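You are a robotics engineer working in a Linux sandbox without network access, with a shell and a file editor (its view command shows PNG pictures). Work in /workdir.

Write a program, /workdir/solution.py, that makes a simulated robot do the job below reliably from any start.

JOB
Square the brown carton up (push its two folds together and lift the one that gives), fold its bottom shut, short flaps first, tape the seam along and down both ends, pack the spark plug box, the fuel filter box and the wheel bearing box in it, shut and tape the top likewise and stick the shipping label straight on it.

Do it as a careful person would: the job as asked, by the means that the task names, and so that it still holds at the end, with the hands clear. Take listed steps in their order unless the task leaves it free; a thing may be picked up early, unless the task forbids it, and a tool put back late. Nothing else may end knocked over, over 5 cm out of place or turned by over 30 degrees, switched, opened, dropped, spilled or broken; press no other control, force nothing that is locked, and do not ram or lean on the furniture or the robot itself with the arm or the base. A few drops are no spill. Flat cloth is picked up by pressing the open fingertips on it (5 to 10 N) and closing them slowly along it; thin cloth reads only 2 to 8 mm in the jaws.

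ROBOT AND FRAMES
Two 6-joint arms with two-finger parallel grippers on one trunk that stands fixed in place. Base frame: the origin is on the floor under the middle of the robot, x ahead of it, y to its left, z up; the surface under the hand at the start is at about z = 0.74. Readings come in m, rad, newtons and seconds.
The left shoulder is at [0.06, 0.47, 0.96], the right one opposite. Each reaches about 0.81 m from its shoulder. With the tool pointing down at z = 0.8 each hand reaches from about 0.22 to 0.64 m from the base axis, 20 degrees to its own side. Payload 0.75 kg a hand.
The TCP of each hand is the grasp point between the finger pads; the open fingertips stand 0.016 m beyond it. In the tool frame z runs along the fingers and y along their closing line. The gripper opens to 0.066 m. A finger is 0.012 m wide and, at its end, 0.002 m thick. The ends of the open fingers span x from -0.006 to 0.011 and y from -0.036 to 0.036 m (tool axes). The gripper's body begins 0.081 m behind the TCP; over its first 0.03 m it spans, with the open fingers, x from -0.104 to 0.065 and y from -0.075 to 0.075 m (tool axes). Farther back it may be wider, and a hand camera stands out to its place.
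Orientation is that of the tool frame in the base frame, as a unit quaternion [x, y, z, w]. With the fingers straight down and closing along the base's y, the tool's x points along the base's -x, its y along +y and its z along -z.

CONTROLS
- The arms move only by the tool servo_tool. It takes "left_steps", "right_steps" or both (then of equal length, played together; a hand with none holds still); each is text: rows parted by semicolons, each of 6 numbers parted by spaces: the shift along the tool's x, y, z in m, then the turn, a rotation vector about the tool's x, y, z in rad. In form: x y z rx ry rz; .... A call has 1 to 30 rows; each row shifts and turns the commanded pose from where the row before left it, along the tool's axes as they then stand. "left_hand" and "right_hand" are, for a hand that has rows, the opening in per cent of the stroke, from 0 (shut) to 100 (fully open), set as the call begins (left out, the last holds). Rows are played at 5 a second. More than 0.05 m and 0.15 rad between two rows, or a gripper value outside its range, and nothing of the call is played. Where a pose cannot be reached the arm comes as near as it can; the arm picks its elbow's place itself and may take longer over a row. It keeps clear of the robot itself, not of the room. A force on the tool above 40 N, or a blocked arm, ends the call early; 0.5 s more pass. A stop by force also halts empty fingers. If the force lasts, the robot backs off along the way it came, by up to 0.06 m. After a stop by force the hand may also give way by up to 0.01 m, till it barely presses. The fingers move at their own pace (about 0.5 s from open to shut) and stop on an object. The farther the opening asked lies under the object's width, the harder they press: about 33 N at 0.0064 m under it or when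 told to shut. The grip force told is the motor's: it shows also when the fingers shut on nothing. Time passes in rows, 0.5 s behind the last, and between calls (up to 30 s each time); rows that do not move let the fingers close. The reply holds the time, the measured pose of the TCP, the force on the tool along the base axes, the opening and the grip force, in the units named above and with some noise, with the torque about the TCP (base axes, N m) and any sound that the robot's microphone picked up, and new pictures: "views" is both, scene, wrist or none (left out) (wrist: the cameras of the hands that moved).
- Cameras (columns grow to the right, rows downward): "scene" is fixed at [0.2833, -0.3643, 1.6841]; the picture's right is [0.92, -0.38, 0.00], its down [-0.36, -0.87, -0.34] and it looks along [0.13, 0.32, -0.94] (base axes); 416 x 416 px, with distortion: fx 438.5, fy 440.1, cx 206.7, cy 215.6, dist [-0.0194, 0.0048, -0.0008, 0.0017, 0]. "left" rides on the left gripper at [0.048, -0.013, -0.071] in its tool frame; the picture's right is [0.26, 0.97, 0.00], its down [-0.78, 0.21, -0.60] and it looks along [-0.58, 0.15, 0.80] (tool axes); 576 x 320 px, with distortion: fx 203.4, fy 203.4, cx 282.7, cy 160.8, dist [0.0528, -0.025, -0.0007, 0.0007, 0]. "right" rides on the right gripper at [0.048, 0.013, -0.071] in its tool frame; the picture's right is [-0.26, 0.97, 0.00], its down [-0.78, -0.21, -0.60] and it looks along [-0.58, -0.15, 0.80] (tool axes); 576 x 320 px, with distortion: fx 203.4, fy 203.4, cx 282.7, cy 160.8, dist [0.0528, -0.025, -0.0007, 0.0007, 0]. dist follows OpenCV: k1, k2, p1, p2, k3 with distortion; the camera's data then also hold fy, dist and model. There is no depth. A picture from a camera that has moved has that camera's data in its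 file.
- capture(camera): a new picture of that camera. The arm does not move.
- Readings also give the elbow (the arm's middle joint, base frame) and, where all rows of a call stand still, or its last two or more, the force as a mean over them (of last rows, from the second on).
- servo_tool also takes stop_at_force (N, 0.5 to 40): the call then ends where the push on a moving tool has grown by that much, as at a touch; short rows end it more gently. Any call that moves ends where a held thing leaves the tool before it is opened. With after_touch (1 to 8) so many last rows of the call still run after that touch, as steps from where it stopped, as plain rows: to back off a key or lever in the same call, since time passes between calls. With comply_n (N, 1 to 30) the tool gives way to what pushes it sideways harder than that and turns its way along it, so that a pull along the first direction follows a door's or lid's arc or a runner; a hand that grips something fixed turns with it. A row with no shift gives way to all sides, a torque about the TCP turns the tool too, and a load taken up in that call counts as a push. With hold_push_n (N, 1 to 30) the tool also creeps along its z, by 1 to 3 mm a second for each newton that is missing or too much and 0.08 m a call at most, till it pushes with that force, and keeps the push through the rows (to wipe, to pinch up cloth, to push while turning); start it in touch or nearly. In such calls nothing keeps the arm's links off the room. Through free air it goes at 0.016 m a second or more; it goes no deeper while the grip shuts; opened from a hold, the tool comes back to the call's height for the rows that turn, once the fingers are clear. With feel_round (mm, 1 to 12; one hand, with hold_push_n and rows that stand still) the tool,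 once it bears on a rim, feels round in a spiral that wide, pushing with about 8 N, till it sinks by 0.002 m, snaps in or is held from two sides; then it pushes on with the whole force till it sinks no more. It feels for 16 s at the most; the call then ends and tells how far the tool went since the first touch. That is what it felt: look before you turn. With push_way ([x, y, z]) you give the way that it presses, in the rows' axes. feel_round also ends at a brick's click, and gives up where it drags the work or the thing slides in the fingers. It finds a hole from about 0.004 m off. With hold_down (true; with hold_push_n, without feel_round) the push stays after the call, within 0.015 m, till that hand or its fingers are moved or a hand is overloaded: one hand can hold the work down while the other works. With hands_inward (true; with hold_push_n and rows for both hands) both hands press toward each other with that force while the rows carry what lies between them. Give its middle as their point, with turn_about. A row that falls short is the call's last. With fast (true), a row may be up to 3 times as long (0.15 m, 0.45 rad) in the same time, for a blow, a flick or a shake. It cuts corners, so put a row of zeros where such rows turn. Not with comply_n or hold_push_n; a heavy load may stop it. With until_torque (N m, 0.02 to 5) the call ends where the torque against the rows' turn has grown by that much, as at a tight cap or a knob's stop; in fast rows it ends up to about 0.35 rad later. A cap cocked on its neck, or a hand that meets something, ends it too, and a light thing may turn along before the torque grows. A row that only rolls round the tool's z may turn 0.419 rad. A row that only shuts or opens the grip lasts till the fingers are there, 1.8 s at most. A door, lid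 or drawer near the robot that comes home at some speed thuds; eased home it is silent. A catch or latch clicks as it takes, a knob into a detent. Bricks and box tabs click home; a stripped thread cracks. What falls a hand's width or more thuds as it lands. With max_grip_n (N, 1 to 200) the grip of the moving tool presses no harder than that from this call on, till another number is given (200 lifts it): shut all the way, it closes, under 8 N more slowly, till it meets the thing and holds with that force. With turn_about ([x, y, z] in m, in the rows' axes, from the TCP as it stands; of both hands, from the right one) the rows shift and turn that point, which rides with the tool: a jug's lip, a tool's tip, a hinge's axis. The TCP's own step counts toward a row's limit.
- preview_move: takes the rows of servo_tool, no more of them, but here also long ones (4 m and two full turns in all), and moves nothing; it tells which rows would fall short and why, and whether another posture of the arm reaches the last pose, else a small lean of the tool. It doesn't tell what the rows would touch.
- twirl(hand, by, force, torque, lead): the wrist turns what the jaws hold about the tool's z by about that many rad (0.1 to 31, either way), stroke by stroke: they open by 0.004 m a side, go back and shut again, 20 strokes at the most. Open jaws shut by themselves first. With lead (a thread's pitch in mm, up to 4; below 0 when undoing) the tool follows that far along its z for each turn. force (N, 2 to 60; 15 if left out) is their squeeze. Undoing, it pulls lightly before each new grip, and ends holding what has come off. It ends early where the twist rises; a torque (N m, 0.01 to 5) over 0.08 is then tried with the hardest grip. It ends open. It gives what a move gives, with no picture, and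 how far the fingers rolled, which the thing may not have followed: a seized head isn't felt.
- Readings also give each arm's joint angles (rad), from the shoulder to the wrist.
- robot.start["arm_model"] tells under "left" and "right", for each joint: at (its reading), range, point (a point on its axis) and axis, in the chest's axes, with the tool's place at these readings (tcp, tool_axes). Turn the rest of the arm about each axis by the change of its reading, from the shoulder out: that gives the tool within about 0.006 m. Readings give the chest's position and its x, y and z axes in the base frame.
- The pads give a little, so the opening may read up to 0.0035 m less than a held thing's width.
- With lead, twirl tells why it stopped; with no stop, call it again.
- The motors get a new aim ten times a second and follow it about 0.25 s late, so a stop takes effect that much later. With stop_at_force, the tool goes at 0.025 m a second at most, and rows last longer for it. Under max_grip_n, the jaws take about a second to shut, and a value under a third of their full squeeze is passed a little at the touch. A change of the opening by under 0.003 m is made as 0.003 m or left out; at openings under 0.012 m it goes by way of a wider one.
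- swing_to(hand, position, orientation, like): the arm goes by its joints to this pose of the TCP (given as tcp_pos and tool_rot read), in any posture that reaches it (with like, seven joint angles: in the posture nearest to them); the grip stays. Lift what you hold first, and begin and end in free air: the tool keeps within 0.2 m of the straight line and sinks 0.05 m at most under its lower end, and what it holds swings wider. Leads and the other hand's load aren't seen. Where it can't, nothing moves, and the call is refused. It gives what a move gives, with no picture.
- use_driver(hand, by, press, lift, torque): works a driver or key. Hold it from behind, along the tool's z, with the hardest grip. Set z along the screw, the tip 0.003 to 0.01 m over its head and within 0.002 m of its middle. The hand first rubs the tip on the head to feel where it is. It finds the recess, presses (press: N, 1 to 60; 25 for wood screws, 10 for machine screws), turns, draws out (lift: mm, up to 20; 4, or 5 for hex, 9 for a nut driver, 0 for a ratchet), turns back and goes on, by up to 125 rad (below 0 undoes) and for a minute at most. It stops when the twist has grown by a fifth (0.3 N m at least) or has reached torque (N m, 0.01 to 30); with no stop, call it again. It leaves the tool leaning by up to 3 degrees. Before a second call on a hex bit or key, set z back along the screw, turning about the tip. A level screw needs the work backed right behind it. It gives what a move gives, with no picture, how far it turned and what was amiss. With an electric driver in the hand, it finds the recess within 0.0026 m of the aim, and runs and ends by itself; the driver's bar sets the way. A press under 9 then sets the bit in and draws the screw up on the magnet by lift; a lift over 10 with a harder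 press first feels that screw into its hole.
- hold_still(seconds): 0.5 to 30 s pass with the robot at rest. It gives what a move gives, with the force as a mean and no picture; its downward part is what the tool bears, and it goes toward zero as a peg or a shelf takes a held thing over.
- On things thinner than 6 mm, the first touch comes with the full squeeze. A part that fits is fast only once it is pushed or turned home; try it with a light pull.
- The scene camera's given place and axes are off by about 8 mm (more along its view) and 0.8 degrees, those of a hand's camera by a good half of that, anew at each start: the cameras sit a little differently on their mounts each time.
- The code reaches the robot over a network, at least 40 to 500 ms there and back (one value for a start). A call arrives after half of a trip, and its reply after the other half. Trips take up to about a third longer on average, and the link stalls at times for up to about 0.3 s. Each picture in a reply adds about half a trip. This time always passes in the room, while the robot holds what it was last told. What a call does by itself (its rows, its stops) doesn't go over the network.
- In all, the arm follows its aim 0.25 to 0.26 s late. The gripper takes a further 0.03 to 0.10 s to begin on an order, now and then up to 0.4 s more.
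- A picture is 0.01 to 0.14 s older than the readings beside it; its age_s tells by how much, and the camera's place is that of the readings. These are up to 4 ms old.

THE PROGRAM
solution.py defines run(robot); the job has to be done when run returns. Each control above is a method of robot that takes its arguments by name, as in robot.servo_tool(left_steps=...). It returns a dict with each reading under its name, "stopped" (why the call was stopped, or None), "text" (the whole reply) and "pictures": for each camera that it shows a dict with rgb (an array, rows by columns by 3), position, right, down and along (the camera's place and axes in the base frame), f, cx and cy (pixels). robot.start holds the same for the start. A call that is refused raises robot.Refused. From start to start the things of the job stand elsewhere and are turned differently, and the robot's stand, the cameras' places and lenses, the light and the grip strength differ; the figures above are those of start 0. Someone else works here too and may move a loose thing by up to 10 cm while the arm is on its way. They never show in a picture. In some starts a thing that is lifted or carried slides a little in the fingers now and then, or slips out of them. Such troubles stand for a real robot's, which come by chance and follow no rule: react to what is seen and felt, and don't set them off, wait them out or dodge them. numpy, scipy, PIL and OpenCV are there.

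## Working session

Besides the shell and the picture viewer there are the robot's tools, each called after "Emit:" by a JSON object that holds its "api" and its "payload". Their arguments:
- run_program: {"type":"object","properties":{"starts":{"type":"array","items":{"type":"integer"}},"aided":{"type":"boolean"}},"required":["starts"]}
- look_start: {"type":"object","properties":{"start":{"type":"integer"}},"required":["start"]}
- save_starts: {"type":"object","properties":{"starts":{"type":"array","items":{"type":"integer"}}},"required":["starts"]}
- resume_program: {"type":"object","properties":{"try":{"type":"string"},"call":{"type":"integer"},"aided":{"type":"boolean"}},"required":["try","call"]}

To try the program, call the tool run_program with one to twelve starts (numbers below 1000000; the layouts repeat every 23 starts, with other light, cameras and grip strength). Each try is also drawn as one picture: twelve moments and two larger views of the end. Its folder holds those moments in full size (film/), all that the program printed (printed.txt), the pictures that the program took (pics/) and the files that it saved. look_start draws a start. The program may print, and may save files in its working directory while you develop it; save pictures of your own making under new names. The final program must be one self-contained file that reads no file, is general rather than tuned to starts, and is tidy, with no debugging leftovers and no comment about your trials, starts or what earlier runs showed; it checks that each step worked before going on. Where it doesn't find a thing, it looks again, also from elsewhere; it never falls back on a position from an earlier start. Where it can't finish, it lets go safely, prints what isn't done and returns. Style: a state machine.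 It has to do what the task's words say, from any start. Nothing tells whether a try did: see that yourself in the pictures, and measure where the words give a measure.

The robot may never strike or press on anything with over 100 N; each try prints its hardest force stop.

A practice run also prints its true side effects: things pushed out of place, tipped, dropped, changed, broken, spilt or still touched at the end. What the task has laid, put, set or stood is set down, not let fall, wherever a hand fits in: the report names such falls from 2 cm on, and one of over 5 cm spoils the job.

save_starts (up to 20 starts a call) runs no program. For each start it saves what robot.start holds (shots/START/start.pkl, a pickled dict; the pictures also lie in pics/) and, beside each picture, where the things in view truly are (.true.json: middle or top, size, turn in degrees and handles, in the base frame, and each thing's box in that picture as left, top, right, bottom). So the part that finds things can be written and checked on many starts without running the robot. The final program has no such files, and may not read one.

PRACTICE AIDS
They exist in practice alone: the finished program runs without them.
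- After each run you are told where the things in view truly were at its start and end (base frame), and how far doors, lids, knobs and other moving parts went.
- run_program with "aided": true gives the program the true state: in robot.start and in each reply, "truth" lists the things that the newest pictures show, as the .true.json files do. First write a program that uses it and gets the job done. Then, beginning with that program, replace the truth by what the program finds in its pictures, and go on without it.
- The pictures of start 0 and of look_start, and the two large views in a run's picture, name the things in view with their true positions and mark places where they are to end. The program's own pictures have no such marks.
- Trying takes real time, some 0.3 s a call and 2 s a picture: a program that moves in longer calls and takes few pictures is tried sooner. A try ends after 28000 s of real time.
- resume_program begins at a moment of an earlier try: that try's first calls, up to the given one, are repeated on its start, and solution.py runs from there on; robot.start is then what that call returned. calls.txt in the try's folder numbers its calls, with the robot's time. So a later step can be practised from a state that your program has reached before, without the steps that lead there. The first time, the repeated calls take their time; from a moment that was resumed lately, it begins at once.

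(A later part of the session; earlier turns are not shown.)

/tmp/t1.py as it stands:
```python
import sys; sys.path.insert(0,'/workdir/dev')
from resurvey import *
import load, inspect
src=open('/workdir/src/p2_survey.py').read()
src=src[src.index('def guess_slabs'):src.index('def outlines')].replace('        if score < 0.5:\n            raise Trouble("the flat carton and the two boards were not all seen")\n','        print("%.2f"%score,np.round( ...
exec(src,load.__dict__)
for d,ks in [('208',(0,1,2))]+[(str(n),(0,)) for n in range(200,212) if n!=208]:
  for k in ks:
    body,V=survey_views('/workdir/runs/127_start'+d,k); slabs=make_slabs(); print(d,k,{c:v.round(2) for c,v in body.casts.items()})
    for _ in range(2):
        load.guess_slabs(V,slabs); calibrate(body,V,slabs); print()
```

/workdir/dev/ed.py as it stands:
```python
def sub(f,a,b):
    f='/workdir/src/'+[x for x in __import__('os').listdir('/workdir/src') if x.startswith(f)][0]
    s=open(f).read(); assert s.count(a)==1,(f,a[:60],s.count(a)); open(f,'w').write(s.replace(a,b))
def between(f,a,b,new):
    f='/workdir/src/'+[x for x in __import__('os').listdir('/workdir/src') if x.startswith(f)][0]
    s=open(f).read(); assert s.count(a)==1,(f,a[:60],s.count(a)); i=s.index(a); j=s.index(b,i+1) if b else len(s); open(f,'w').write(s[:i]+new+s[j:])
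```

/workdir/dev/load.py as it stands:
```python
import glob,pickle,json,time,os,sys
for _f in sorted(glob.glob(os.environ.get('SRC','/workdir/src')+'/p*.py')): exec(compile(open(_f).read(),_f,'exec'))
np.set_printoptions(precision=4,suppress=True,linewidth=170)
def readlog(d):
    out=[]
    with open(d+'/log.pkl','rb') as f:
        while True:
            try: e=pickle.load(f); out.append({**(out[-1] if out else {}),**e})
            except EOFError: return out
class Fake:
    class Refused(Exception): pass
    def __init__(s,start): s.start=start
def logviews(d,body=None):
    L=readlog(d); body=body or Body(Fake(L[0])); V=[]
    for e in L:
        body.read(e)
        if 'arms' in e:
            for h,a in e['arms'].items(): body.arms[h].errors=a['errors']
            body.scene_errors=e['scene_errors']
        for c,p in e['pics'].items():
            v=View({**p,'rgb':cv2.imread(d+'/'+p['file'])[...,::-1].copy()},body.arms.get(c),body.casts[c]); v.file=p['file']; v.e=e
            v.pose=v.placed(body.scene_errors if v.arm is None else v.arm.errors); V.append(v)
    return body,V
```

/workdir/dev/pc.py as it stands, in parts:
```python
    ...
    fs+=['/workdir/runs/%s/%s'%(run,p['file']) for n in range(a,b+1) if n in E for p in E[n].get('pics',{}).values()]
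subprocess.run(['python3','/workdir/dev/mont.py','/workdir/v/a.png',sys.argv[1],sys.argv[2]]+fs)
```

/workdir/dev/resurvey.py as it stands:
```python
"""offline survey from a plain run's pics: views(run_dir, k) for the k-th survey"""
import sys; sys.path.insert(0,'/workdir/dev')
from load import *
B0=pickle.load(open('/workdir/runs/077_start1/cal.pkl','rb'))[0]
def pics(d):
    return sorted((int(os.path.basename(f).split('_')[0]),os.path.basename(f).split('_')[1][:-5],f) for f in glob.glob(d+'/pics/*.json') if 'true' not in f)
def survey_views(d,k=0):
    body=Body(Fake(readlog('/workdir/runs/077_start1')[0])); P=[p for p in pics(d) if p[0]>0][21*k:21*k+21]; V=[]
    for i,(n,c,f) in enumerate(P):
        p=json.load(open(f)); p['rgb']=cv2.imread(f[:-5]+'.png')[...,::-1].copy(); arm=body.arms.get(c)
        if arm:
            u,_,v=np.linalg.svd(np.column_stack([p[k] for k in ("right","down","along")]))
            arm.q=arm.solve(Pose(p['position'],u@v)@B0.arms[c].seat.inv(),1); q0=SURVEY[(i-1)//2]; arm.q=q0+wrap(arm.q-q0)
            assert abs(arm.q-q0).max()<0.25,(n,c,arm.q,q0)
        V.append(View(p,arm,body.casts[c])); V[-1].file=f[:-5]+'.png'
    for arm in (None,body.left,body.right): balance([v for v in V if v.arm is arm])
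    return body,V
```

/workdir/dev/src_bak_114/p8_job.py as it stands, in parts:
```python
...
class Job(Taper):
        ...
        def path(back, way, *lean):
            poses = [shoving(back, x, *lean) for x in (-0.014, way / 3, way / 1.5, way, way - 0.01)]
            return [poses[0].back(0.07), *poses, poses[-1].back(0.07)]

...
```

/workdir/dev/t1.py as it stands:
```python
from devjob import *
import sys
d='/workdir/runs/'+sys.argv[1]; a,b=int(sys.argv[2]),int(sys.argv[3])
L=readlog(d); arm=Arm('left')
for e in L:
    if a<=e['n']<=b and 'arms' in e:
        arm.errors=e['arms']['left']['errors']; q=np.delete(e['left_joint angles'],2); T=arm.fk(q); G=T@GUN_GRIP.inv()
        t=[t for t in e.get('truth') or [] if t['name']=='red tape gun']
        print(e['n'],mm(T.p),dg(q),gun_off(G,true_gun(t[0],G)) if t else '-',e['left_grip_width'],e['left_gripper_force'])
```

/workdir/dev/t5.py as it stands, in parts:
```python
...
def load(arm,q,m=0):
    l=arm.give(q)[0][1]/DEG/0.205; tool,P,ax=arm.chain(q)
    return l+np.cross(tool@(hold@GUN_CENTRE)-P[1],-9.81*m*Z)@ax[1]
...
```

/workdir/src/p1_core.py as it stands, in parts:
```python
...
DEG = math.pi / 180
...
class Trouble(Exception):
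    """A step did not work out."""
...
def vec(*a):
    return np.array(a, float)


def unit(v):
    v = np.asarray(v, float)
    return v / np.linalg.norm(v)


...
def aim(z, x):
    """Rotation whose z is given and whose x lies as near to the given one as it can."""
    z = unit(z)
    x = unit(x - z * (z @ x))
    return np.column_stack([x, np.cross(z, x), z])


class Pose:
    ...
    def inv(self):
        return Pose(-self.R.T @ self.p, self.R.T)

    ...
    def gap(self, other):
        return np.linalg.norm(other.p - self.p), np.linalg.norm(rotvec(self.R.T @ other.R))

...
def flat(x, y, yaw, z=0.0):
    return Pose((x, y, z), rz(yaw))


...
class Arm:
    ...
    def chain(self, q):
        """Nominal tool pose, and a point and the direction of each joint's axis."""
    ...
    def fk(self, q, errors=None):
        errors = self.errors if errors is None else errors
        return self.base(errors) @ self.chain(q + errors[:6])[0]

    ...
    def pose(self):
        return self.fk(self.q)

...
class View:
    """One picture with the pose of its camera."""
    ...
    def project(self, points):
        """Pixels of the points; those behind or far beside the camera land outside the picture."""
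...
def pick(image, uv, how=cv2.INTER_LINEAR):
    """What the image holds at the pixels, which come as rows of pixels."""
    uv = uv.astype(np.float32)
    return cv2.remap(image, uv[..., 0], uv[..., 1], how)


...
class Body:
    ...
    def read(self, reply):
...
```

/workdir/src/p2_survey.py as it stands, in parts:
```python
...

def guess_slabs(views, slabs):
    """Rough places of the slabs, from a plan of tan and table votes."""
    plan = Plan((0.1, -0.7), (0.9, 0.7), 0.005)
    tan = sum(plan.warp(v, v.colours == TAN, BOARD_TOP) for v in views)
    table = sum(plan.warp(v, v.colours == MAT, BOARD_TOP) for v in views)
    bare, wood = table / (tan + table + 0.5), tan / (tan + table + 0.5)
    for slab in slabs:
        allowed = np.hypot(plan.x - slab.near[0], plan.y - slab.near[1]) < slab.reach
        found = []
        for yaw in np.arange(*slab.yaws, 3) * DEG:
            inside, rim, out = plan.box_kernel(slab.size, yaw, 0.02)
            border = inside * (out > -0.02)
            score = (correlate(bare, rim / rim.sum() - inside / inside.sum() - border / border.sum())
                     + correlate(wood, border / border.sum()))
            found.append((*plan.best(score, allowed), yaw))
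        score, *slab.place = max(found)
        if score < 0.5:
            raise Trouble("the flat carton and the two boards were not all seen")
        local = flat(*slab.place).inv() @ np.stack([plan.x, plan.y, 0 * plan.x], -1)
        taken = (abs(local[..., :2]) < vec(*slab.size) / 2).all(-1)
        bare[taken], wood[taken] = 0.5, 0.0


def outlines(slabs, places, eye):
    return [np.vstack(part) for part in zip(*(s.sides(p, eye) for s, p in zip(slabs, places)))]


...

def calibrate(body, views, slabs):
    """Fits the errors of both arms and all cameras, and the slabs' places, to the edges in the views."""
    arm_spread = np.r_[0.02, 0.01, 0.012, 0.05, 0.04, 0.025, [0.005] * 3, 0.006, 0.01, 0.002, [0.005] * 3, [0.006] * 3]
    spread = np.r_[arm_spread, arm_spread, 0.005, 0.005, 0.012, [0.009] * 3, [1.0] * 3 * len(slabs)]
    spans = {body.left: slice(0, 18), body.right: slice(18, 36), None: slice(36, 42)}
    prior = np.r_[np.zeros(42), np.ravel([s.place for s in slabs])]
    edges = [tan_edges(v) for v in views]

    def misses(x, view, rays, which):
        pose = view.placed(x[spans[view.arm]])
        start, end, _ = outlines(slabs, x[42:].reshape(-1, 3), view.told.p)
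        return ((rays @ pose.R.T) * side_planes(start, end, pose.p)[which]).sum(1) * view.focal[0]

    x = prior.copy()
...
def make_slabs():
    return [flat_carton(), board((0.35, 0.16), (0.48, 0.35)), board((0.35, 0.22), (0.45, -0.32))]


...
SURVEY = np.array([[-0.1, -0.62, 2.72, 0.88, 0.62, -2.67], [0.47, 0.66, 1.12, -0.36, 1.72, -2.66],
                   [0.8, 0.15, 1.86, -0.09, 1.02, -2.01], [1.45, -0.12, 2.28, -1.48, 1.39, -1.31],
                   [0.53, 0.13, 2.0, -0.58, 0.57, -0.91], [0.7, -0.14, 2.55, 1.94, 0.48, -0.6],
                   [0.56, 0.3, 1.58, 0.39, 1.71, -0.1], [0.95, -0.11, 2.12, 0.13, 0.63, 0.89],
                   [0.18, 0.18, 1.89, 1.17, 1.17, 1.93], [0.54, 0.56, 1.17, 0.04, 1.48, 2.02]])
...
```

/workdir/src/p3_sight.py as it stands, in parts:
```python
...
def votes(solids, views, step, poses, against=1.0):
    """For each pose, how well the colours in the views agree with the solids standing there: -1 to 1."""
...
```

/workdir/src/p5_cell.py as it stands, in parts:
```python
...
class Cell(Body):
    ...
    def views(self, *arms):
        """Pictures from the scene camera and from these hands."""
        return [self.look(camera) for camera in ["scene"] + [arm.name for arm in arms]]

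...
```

```bash
cd /workdir/dev; ls ../runs | grep 077; sed -i 's#077_start1\b#077_start0#g' resurvey.py; python3 /tmp/t1.py
```

```text
077_start0
077_start10
077_start15
077_start18
077_start2
077_start4
077_start6
077_start7
077_start8
077_start9
208 0 {'scene': array([ 0.16, -0.04, -0.07]), 'left': array([ 0.22, -0.09, -0.08]), 'right': array([ 0.27,  0.  , -0.04])}
1.00 [ 0.39   0.    -0.105] | 1.00 [0.465 0.325 0.052] | 0.48 [ 0.41  -0.305  0.052] | 
1.67 [ 0.39  -0.01  -0.052] | 1.58 [0.45  0.305 0.105] | 1.38 [ 0.41 -0.32  0.  ] | 
208 1 {'scene': array([ 0.12, -0.04, -0.07]), 'left': array([ 0.25, -0.09, -0.08]), 'right': array([ 0.27,  0.  , -0.04])}
1.00 [ 0.39   0.    -0.105] | 1.00 [0.465 0.325 0.052] | 0.48 [ 0.41  -0.305 -0.052] | 
1.68 [ 0.39  -0.01  -0.052] | 1.57 [0.45  0.305 0.105] | 1.39 [ 0.41 -0.32  0.  ] | 
208 2 {'scene': array([ 0.12, -0.04, -0.07]), 'left': array([ 0.26, -0.09, -0.08]), 'right': array([ 0.28,  0.  , -0.04])}
1.01 [ 0.39   0.    -0.105] | 0.99 [0.465 0.325 0.052] | 0.48 [ 0.41  -0.305 -0.052] | 
1.68 [ 0.39  -0.01  -0.052] | 1.57 [0.45  0.305 0.105] | 1.38 [ 0.41 -0.32  0.  ] | 
200 0 {'scene': array([0.18, 0.05, 0.05]), 'left': array([ 0.34, -0.04, -0.02]), 'right': array([ 0.36,  0.01, -0.02])}
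1.25 [ 0.485  0.025 -0.052] | 1.16 [ 0.48   0.33  -0.052] | 1.05 [ 0.485 -0.275  0.052] | 
1.54 [ 0.485  0.03  -0.052] | 1.50 [ 0.48   0.33  -0.052] | 1.32 [ 0.485 -0.265  0.   ] | 
201 0 {'scene': array([0.01, 0.05, 0.02]), 'left': array([-0.  ,  0.1 ,  0.05]), 'right': array([0.19, 0.06, 0.03])}
1.30 [0.45  0.025 0.105] | 1.07 [0.535 0.345 0.209] | 1.20 [ 0.475 -0.285  0.052] | 
1.67 [0.44  0.025 0.105] | 1.54 [0.53  0.34  0.157] | 1.36 [ 0.475 -0.285  0.052] | 
202 0 {'scene': array([0.07, 0.06, 0.09]), 'left': array([0.31, 0.06, 0.05]), 'right': array([0.25, 0.05, 0.06])}
0.99 [ 0.385  0.025 -0.262] | 0.92 [0.5   0.355 0.   ] | 0.87 [ 0.42  -0.285  0.105] | 
1.65 [ 0.395  0.03  -0.209] | 1.51 [0.505 0.345 0.052] | 1.45 [ 0.42  -0.285  0.052] | 
203 0 {'scene': array([-0.04,  0.  , -0.02]), 'left': array([ 0.18, -0.01, -0.04]), 'right': array([ 0.22, -0.02, -0.04])}
0.94 [0.395 0.03  0.052] | 0.84 [0.585 0.345 0.052] | 0.52 [ 0.44 -0.3   0.  ] | 
1.64 [0.395 0.03  0.052] | 1.54 [0.555 0.335 0.157] | 1.42 [ 0.425 -0.285 -0.052] | 
204 0 {'scene': array([-0.08,  0.01,  0.02]), 'left': array([0.26, 0.01, 0.03]), 'right': array([0.15, 0.04, 0.03])}
1.29 [0.47  0.025 0.052] | 1.00 [0.47  0.33  0.052] | 1.07 [ 0.485 -0.295  0.052] | 
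1.73 [0.465 0.035 0.   ] | 1.53 [0.475 0.34  0.   ] | 1.34 [ 0.48 -0.29  0.  ] | 
205 0 {'scene': array([ 0.08,  0.05, -0.01]), 'left': array([ 0.17,  0.02, -0.04]), 'right': array([ 0.16,  0.01, -0.03])}
1.34 [0.465 0.025 0.   ] | 1.10 [0.47  0.34  0.052] | 1.20 [ 0.485 -0.295  0.   ] | 
1.75 [0.465 0.03  0.   ] | 1.49 [0.48  0.335 0.   ] | 1.44 [ 0.475 -0.295  0.   ] | 
206 0 {'scene': array([0.11, 0.05, 0.07]), 'left': array([0.44, 0.  , 0.03]), 'right': array([0.25, 0.  , 0.04])}
1.08 [0.465 0.035 0.052] | 1.02 [0.47 0.34 0.  ] | 0.79 [ 0.495 -0.26   0.105] | 
1.74 [0.46  0.035 0.   ] | 1.57 [0.475 0.34  0.   ] | 1.38 [ 0.47 -0.29  0.  ] | 
207 0 {'scene': array([ 0.17, -0.01, -0.02]), 'left': array([0.22, 0.09, 0.04]), 'right': array([ 0.33,  0.03, -0.01])}
1.19 [0.465 0.005 0.105] | 1.05 [ 0.51   0.315 -0.052] | 0.88 [ 0.455 -0.305  0.   ] | 
1.64 [0.47  0.015 0.157] | 1.56 [0.5   0.325 0.   ] | 1.33 [ 0.46  -0.295  0.   ] | 
209 0 {'scene': array([0.06, 0.04, 0.03]), 'left': array([0.19, 0.06, 0.03]), 'right': array([0.06, 0.05, 0.03])}
1.22 [ 0.465  0.05  -0.052] | 1.11 [0.56  0.35  0.052] | 0.91 [ 0.485 -0.275 -0.052] | 
1.67 [0.465 0.04  0.   ] | 1.48 [0.555 0.335 0.052] | 1.43 [ 0.49 -0.28  0.  ] | 
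210 0 {'scene': array([ 0.19, -0.01, -0.02]), 'left': array([ 0.21, -0.01, -0.03]), 'right': array([ 0.22,  0.01, -0.02])}
1.14 [0.4   0.01  0.209] | 1.02 [0.485 0.315 0.   ] | 0.70 [ 0.41  -0.33  -0.052] | 
1.67 [0.4   0.005 0.209] | 1.47 [0.485 0.3   0.   ] | 1.35 [ 0.415 -0.335 -0.105] | 
211 0 {'scene': array([0.14, 0.07, 0.07]), 'left': array([0.41, 0.05, 0.04]), 'right': array([0.36, 0.05, 0.04])}
1.00 [0.43  0.02  0.419] | 1.03 [ 0.405  0.34  -0.052] | 0.78 [ 0.43  -0.32   0.052] | 
1.66 [0.44  0.02  0.367] | 1.50 [0.415 0.33  0.   ] | 1.40 [ 0.42 -0.32  0.  ] | 
```

```bash
cd /workdir/dev; cat > /tmp/t2.py <<'E'
import sys; sys.path.insert(0,'/workdir/dev')
from resurvey import *
import load
src=open('/workdir/src/p2_survey.py').read()
src=src[src.index('def guess_slabs'):src.index('def outlines')].replace('        if score < 0.5:\n            raise Trouble("the flat carton and the two boards were not all seen")\n','')
exec(src,load.__dict__)
R={}
for n in range(200,212):
    body,V=survey_views('/workdir/runs/127_start%d'%n,0); slabs=make_slabs(); t=time.time()
    for _ in range(2):
        load.guess_slabs(V,slabs); calibrate(body,V,slabs)
    R[n]=(body.left.errors,body.right.errors,body.scene_errors,[s.place for s in slabs])
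    print(n,(body.left.errors[:6]/DEG).round(1),(body.right.errors[:6]/DEG).round(1),(body.right.errors[6:9]*1000).round(),(body.right.errors[9:12]/DEG).round(1),'%.1fs'%(time.time()-t))
pickle.dump(R,open('/tmp/ref.pkl','wb'))
E=np.array([e for r in R.values() for e in r[:2]]); print((E.std(0)/DEG).round(2),(E.mean(0)/DEG).round(2))
E
python3 /tmp/t2.py
```

```text
200 [-0.2  0.2  0.1 -0.1  0.3 -0.1] [-0.3 -0.6  0.1  1.8 -1.8 -1.2] [-2.  2.  1.] [-0.2  0.5 -0. ] 7.9s
201 [ 0.2  0.4  0.5 -0.6  0.2 -0.8] [ 0.2 -0.2  0.6 -1.  -0.7 -1. ] [-3.  3.  1.] [-0.3 -0.1  0. ] 7.5s
202 [-0.6  0.1 -0.5  2.8 -0.7 -4. ] [-0.9 -0.5  0.1  2.6 -0.4 -0.9] [ 2.  1. -1.] [-0.1  0.2 -0. ] 5.7s
203 [-0.8  0.3 -0.2  4.6  0.4  2.9] [-0.8 -0.5 -0.   1.6 -0.7  2.6] [-6. -1. -1.] [-0.2  0.5 -0. ] 6.5s
204 [ 0.5  0.3  0.  -2.5  1.3 -1.8] [ 0.  -0.1  0.2  1.  -0.8 -1.5] [0. 2. 1.] [-0.2 -0.   0. ] 6.9s
205 [ 1.1  0.2 -0.1 -3.  -1.  -0.3] [-0.2  0.   0.1  0.2  0.7  1.7] [1. 2. 1.] [-0.3  0.1 -0. ] 6.9s
206 [ 0.7 -0.1  0.1 -1.6 -1.2  0.6] [-1.1 -0.4 -0.3  3.7  3.3 -0.3] [4. 2. 1.] [ 0.1  0.6 -0. ] 7.0s
207 [-0.8 -0.   0.   1.3  1.6  0.9] [-0.  -0.2  0.2  1.5 -2.1 -0.1] [-4. -0.  1.] [-0.3  0.1 -0. ] 7.0s
208 [-1.4  0.2 -0.   5.3 -0.1 -0.3] [ 0.4 -0.5  0.5 -1.2 -1.6 -2.7] [-1.  2.  0.] [-0.4  0.2  0. ] 7.0s
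209 [-0.5  0.  -0.1  2.1 -1.3 -2.2] [ 0.3  0.1  0.  -1.2  1.3 -1.6] [4. 1. 0.] [-0.4 -0.1  0. ] 7.1s
210 [ 0.4  0.1  0.3 -0.6  0.2  1.8] [ 1.3  0.3  0.  -4.2 -1.1  4. ] [-3.  4.  2.] [-0.4 -0.1  0. ] 6.9s
211 [ 0.9 -0.1 -0.3 -1.2 -3.5  3.6] [-1.3 -0.3  0.4  2.6 -0.  -0.9] [1. 2. 1.] [-0.2  0.2 -0. ] 6.8s
[0.73 0.29 0.26 2.35 1.37 1.97 0.17 0.09 0.06 0.23 0.28 0.01 0.15 0.19 0.29 0.22 0.26 0.17] [-0.12 -0.05  0.07  0.59 -0.33 -0.07 -0.01  0.04  0.02 -0.06  0.1  -0.   -0.01  0.   -0.12  0.01  0.06  0.04]
```

```bash
cd /workdir/dev; PYTHONPATH=/workdir/dev python3 - <<'E'
from ed import *
sub('p2','''    """Rough places of the slabs, from a plan of tan and table votes."""
''','''    """Rough places of the slabs, from a plan of tan and table votes, and the score of the worst: 2 at the most."""
''')
sub('p2','''    for slab in slabs:
        allowed = np.hypot''','''    places, worst = [], 2.0
    for slab in slabs:
        allowed = np.hypot''')
sub('p2','''        score, *slab.place = max(found)
        if score < 0.5:
            raise Trouble("the flat carton and the two boards were not all seen")
        local = flat(*slab.place).inv() @ np.stack([plan.x, plan.y, 0 * plan.x], -1)
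        taken = (abs(local[..., :2]) < vec(*slab.size) / 2).all(-1)
        bare[taken], wood[taken] = 0.5, 0.0
''','''        score, *place = max(found)
        places, worst = [*places, place], min(worst, score)
        local = flat(*place).inv() @ np.stack([plan.x, plan.y, 0 * plan.x], -1)
        taken = (abs(local[..., :2]) < vec(*slab.size) / 2).all(-1)
        bare[taken], wood[taken] = 0.5, 0.0
    return places, worst
''')
sub('p2','''def calibrate(body, views, slabs):
    """Fits the errors of both arms and all cameras, and the slabs' places, to the edges in the views."""
''','''def calibrate(body, views, slabs, guesses):
    """Fits the errors of both arms and all cameras, and the slabs' places, to the edges in the views."""
''')
sub('p2','''np.ravel([s.place for s in slabs])]''','''np.ravel(guesses)]''')
sub('p2','''    for _ in range(2):
        guess_slabs(views, slabs)
        calibrate(body, views, slabs)
    return slabs, views
''','''    guesses, _ = guess_slabs(views, slabs)
    for rounds in range(1, 5):
        calibrate(body, views, slabs, guesses)
        guesses, score = guess_slabs(views, slabs)
        if rounds > 1 and score > 1.0:
            return slabs, views
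    raise Trouble("the flat carton and the two boards were not all seen")
''')
E
cat > /tmp/t3.py <<'E'
import sys; sys.path.insert(0,'/workdir/dev')
from resurvey import *
R=pickle.load(open('/tmp/ref.pkl','rb')); SG=vec(1.0,0.4,0.35,3.0,2.0,2.4)*DEG*float(sys.argv[3])
for seed in range(int(sys.argv[1]),int(sys.argv[2])):
    n=200+seed%12; rng=np.random.default_rng(seed); body,V=survey_views('/workdir/runs/127_start%d'%n,0); slabs=make_slabs()
    ref={body.left:R[n][0].copy(),body.right:R[n][1].copy()}; new={a:rng.normal(0,SG) for a in ref}
    for v in V:
        if v.arm: v.q=v.q+ref[v.arm][:6]-new[v.arm]; v.told=v.pose=v.arm.chain(v.q)[0]@v.seat
    for a in ref: ref[a][:6]=new[a]
    g,s0=guess_slabs(V,slabs); out='%.2f'%s0
    for r in range(1,5):
        calibrate(body,V,slabs,g); g,s=guess_slabs(V,slabs)
        gaps=np.array([a.fk(q).gap(a.fk(q,ref[a])) for a in ref for q in SURVEY]).max(0)
        out+=' | %.2f %.1fmm %.1fdeg'%(s,gaps[0]*1000,gaps[1]/DEG)
        if r>1 and s>1.0: break
    print(seed,n,out,'BAD' if gaps[0]>0.003 else '',np.round(np.r_[new[body.left],new[body.right]]/DEG).astype(int) if gaps[0]>0.003 else '',flush=True)
E
(OMP_NUM_THREADS=1 python3 /tmp/t3.py 0 24 1.0 > /tmp/a.txt & OMP_NUM_THREADS=1 python3 /tmp/t3.py 24 48 1.0 > /tmp/b.txt; wait); cat /tmp/a.txt /tmp/b.txt
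```

```text
0 200 0.96 | 1.31 1.2mm 0.2deg | 1.31 1.2mm 0.2deg  
1 201 0.83 | 1.36 0.6mm 0.2deg | 1.36 0.6mm 0.2deg  
2 202 0.59 | 1.47 1.6mm 0.6deg | 1.45 0.5mm 0.4deg  
3 203 0.72 | 1.40 2.4mm 0.5deg | 1.40 2.4mm 0.5deg  
4 204 0.95 | 1.33 0.5mm 0.3deg | 1.33 0.5mm 0.3deg  
5 205 0.52 | 1.46 1.1mm 0.4deg | 1.46 1.1mm 0.4deg  
6 206 0.74 | 1.37 1.0mm 0.2deg | 1.37 1.0mm 0.2deg  
7 207 0.86 | 1.32 0.5mm 0.2deg | 1.32 0.5mm 0.2deg  
8 208 0.56 | 1.39 0.6mm 0.2deg | 1.39 0.6mm 0.2deg  
9 209 0.74 | 1.43 0.2mm 0.3deg | 1.43 0.2mm 0.3deg  
10 210 0.86 | 1.37 0.8mm 0.4deg | 1.37 0.8mm 0.4deg  
11 211 0.51 | 1.41 1.8mm 0.3deg | 1.41 1.8mm 0.3deg  
12 200 0.35 | 1.36 1.1mm 0.3deg | 1.32 0.3mm 0.2deg  
13 201 0.77 | 1.35 1.2mm 0.3deg | 1.35 1.2mm 0.3deg  
14 202 0.44 | 1.42 4.8mm 0.7deg | 1.45 0.4mm 0.4deg  
15 203 0.68 | 1.43 0.7mm 0.3deg | 1.43 0.7mm 0.3deg  
16 204 0.85 | 1.34 1.1mm 0.2deg | 1.34 1.0mm 0.2deg  
17 205 0.80 | 1.43 0.4mm 0.1deg | 1.43 0.4mm 0.1deg  
18 206 0.51 | 1.37 1.3mm 0.2deg | 1.37 1.3mm 0.2deg  
19 207 1.01 | 1.33 0.3mm 0.3deg | 1.33 0.3mm 0.3deg  
20 208 0.96 | 1.39 1.6mm 0.3deg | 1.39 1.6mm 0.3deg  
21 209 0.79 | 1.43 1.4mm 0.3deg | 1.43 1.4mm 0.3deg  
22 210 0.71 | 1.38 2.4mm 0.5deg | 1.37 1.2mm 0.3deg  
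23 211 0.70 | 1.41 1.8mm 0.5deg | 1.41 1.8mm 0.5deg  
24 200 1.00 | 1.32 0.4mm 0.2deg | 1.32 0.4mm 0.2deg  
25 201 0.37 | 1.39 2.8mm 0.5deg | 1.35 0.5mm 0.2deg  
26 202 0.69 | 1.46 1.9mm 0.4deg | 1.46 1.9mm 0.4deg  
27 203 0.74 | 1.42 0.9mm 0.4deg | 1.42 0.9mm 0.4deg  
28 204 0.79 | 1.33 1.1mm 0.4deg | 1.33 1.1mm 0.4deg  
29 205 1.17 | 1.46 1.3mm 0.3deg | 1.46 1.3mm 0.3deg  
30 206 0.73 | 1.37 0.5mm 0.3deg | 1.37 0.5mm 0.3deg  
31 207 0.63 | 1.33 0.2mm 0.2deg | 1.33 0.3mm 0.2deg  
32 208 0.86 | 1.39 0.6mm 0.3deg | 1.39 0.6mm 0.3deg  
33 209 0.89 | 1.43 0.9mm 0.3deg | 1.43 0.9mm 0.3deg  
34 210 0.76 | 1.34 0.5mm 0.2deg | 1.34 0.5mm 0.2deg  
35 211 0.71 | 1.41 1.3mm 0.4deg | 1.41 1.3mm 0.4deg  
36 200 0.72 | 1.31 1.3mm 0.2deg | 1.31 1.3mm 0.2deg  
37 201 0.71 | 1.37 2.3mm 0.4deg | 1.37 2.3mm 0.4deg  
38 202 0.64 | 1.42 1.5mm 0.5deg | 1.42 1.5mm 0.5deg  
39 203 0.90 | 1.44 0.7mm 0.3deg | 1.44 0.7mm 0.3deg  
40 204 0.90 | 1.34 0.9mm 0.1deg | 1.34 0.9mm 0.1deg  
41 205 0.68 | 1.46 1.7mm 0.4deg | 1.46 1.7mm 0.4deg  
42 206 0.78 | 1.37 1.1mm 0.2deg | 1.37 1.1mm 0.2deg  
43 207 0.34 | 1.32 2.9mm 0.4deg | 1.32 0.8mm 0.1deg  
44 208 0.70 | 1.39 2.3mm 0.4deg | 1.39 2.3mm 0.4deg  
45 209 0.86 | 1.43 0.2mm 0.2deg | 1.43 0.2mm 0.2deg  
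46 210 0.79 | 1.34 0.4mm 0.3deg | 1.34 0.4mm 0.3deg  
47 211 0.71 | 1.41 1.5mm 0.3deg | 1.41 1.5mm 0.3deg  
```

```bash
cd /workdir/dev; cat > verify.py <<'E'
"""python3 verify.py RUN starts... -> v/a.png : per start: bottom ends (2), packed, top ends (2), final"""
import sys; sys.path.insert(0,'/workdir/dev')
from resurvey import *
def view(f):
    p=json.load(open(f)); p['rgb']=cv2.imread(f[:-5]+'.png'); return View(p)
def recentre(v,target,f,size):
    z=unit(target-v.pose.p); R=aim(z,np.cross(z,Z) if abs(z[2])<0.9 else -Y); w,h=size
    u,w_=np.meshgrid(np.arange(w)-w/2,np.arange(h)-h/2); rays=np.stack([u/f,w_/f,np.ones_like(u)],-1)@R.T
    return pick(v.rgb,v.project(v.pose.p+rays).reshape(h,w,2),cv2.INTER_CUBIC)
rows=[]; S=(250,200)
for n in sys.argv[2:]:
    d='/workdir/runs/%s_start%s'%(sys.argv[1],n); P=[p for p in pics(d) if p[0]>45]; ends=[]
    for (a,c,f),(b,e,g) in zip(P,P[1:]):
        if c=='left' and e=='right':
            l,r=(vec(*json.load(open(x))['position']) for x in (f,g))
            if abs(np.linalg.norm(l-r)-0.557)<0.03 and abs(l[2]+r[2]-1.924)<0.04 and 45*DEG<math.atan2(l[1]-r[1],l[0]-r[0])<70*DEG: ends.append((f,g,(l+r)/2*(1,1,0)+0.80*Z,a))
    bottom=[e for e in ends if e[3]<ends[0][3]+90][-1]; top=ends[-1]
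    ims=[recentre(view(x),e[2],300,S) for e in (bottom,top) for x in e[:2]]
    films=sorted(glob.glob(d+'/film/*.png')); sc=[p for p in P if p[1]=='scene']
    mid=[p for p in sc if bottom[3]<p[0]<top[3]]; K=vec(0.35,0.02,0.8)
    def seen(p):
        im=recentre(view(p[2]),K,1100,(100,100)).astype(int); b,g,r=im.transpose(2,0,1); return min(((r>g+50)&(r>b+50)&(g<b+25)).sum(),((g>r+30)&(g>b+15)).sum(),((b>r+40)&(b>g+20)).sum())
    ims.insert(2,recentre(view(max(mid,key=seen)[2]),K,900,S))
    v=view(sc[-1][2]); v.rgb=cv2.imread(films[-1]); ims.append(recentre(v,vec(.423,.064,.845),700,S))
    row=np.hstack(ims); cv2.putText(row,'%s (%d)'%(n,len(ends)),(3,16),0,0.6,(0,255,255),2); rows.append(row)
cv2.imwrite('/workdir/v/a.png',np.vstack(rows))
E
python3 verify.py 127 200 201 202 203 204 205; cp ../v/a.png ../v/b.png; python3 verify.py 127 206 207 208 209 210 211
```

```text
Traceback (most recent call last):
  File "/workdir/dev/verify.py", line 23, in <module>
    ims.insert(2,recentre(view(max(mid,key=seen)[2]),K,900,S))
                               ~~~^^^^^^^^^^^^^^
ValueError: max() iterable argument is empty
Traceback (most recent call last):
  File "/workdir/dev/verify.py", line 23, in <module>
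    ims.insert(2,recentre(view(max(mid,key=seen)[2]),K,900,S))
                               ~~~^^^^^^^^^^^^^^
ValueError: max() iterable argument is empty
```

View /workdir/v/b.png

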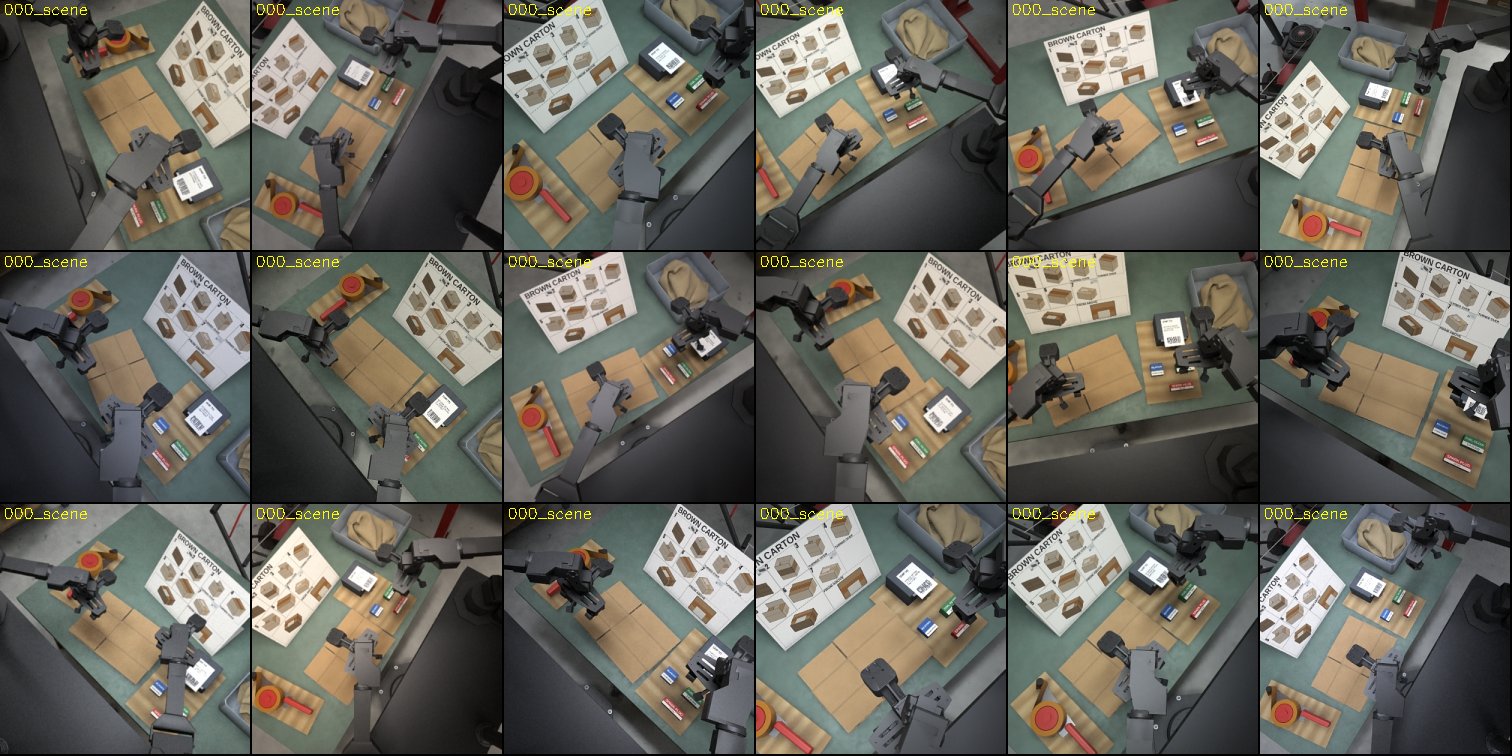

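View /workdir/v/a.png

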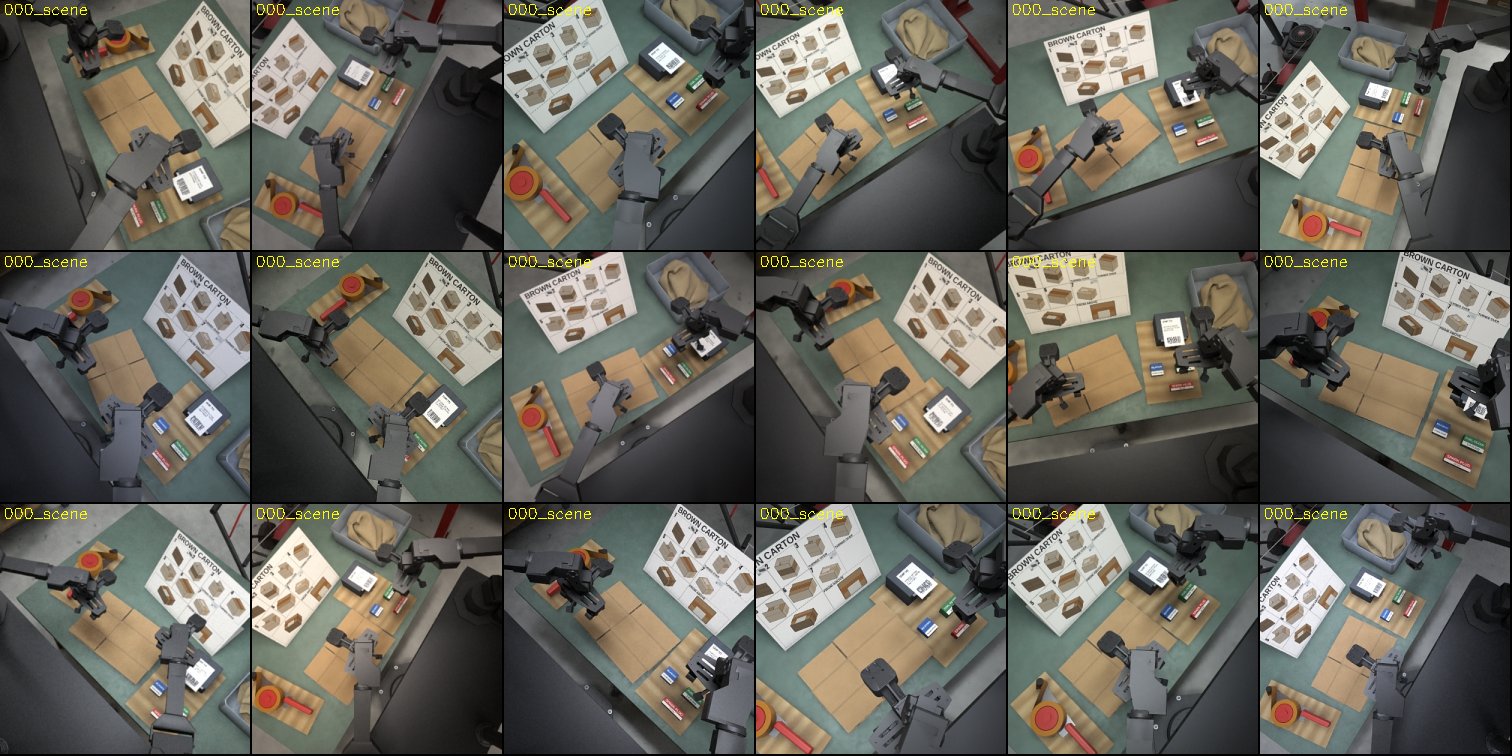

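```bash
cd /workdir/dev; python3 - <<'E'
from resurvey import *
P=[p for p in pics('/workdir/runs/127_start200') if p[0]>45]
for (a,c,f),(b,e,g) in zip(P,P[1:]):
    if c=='left' and e=='right':
        l,r=(vec(*json.load(open(x))['position']) for x in (f,g))
        if np.linalg.norm(l-r)>0.45: print(a,l.round(2),r.round(2),round(np.linalg.norm(l-r),2),round(math.atan2(l[1]-r[1],l[0]-r[0])/DEG))
E
```

```text
60 [0.48 0.29 0.86] [ 0.46 -0.23  0.87] 0.52 88
81 [0.33 0.28 1.07] [ 0.33 -0.24  1.07] 0.52 90
90 [0.43 0.26 0.87] [ 0.43 -0.2   0.86] 0.46 90
105 [0.27 0.29 1.09] [ 0.28 -0.22  1.08] 0.52 91
128 [0.27 0.29 1.09] [ 0.27 -0.23  1.08] 0.52 90
146 [0.27 0.29 1.08] [ 0.27 -0.23  1.08] 0.53 90
174 [0.27 0.3  1.08] [ 0.27 -0.23  1.07] 0.52 90
194 [0.27 0.29 1.08] [ 0.28 -0.23  1.08] 0.52 90
292 [0.53 0.26 1.04] [ 0.21 -0.19  1.03] 0.56 55
313 [0.31 0.28 1.08] [ 0.32 -0.24  1.07] 0.52 91
334 [0.25 0.28 1.02] [ 0.25 -0.24  1.02] 0.52 91
355 [0.24 0.28 1.02] [ 0.24 -0.24  1.02] 0.52 90
465 [0.24 0.28 1.02] [ 0.24 -0.24  1.01] 0.52 90
472 [0.27 0.27 0.95] [ 0.4  -0.21  0.94] 0.49 105
484 [0.24 0.28 1.02] [ 0.24 -0.24  1.02] 0.52 90
502 [0.32 0.32 1.02] [ 0.33 -0.2   1.02] 0.52 91
602 [0.53 0.32 0.96] [ 0.3  -0.18  0.96] 0.56 65
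```

```bash
cd /workdir/dev; sed -i 's/abs(l\[2\]+r\[2\]-1.924)<0.04/1.88<l[2]+r[2]<2.16/; s/(l+r)\/2\*(1,1,0)+0.80\*Z/(l+r)\/2-0.16*Z/; s/<70\*DEG/<82*DEG/; s/-0.557)<0.03/-0.565)<0.03/' verify.py; python3 verify.py 127 200 201 202 203 204 205 && cp ../v/a.png ../v/b.png && python3 verify.py 127 206 207 208 209 210 211 && echo ok
```

```text
ok
```

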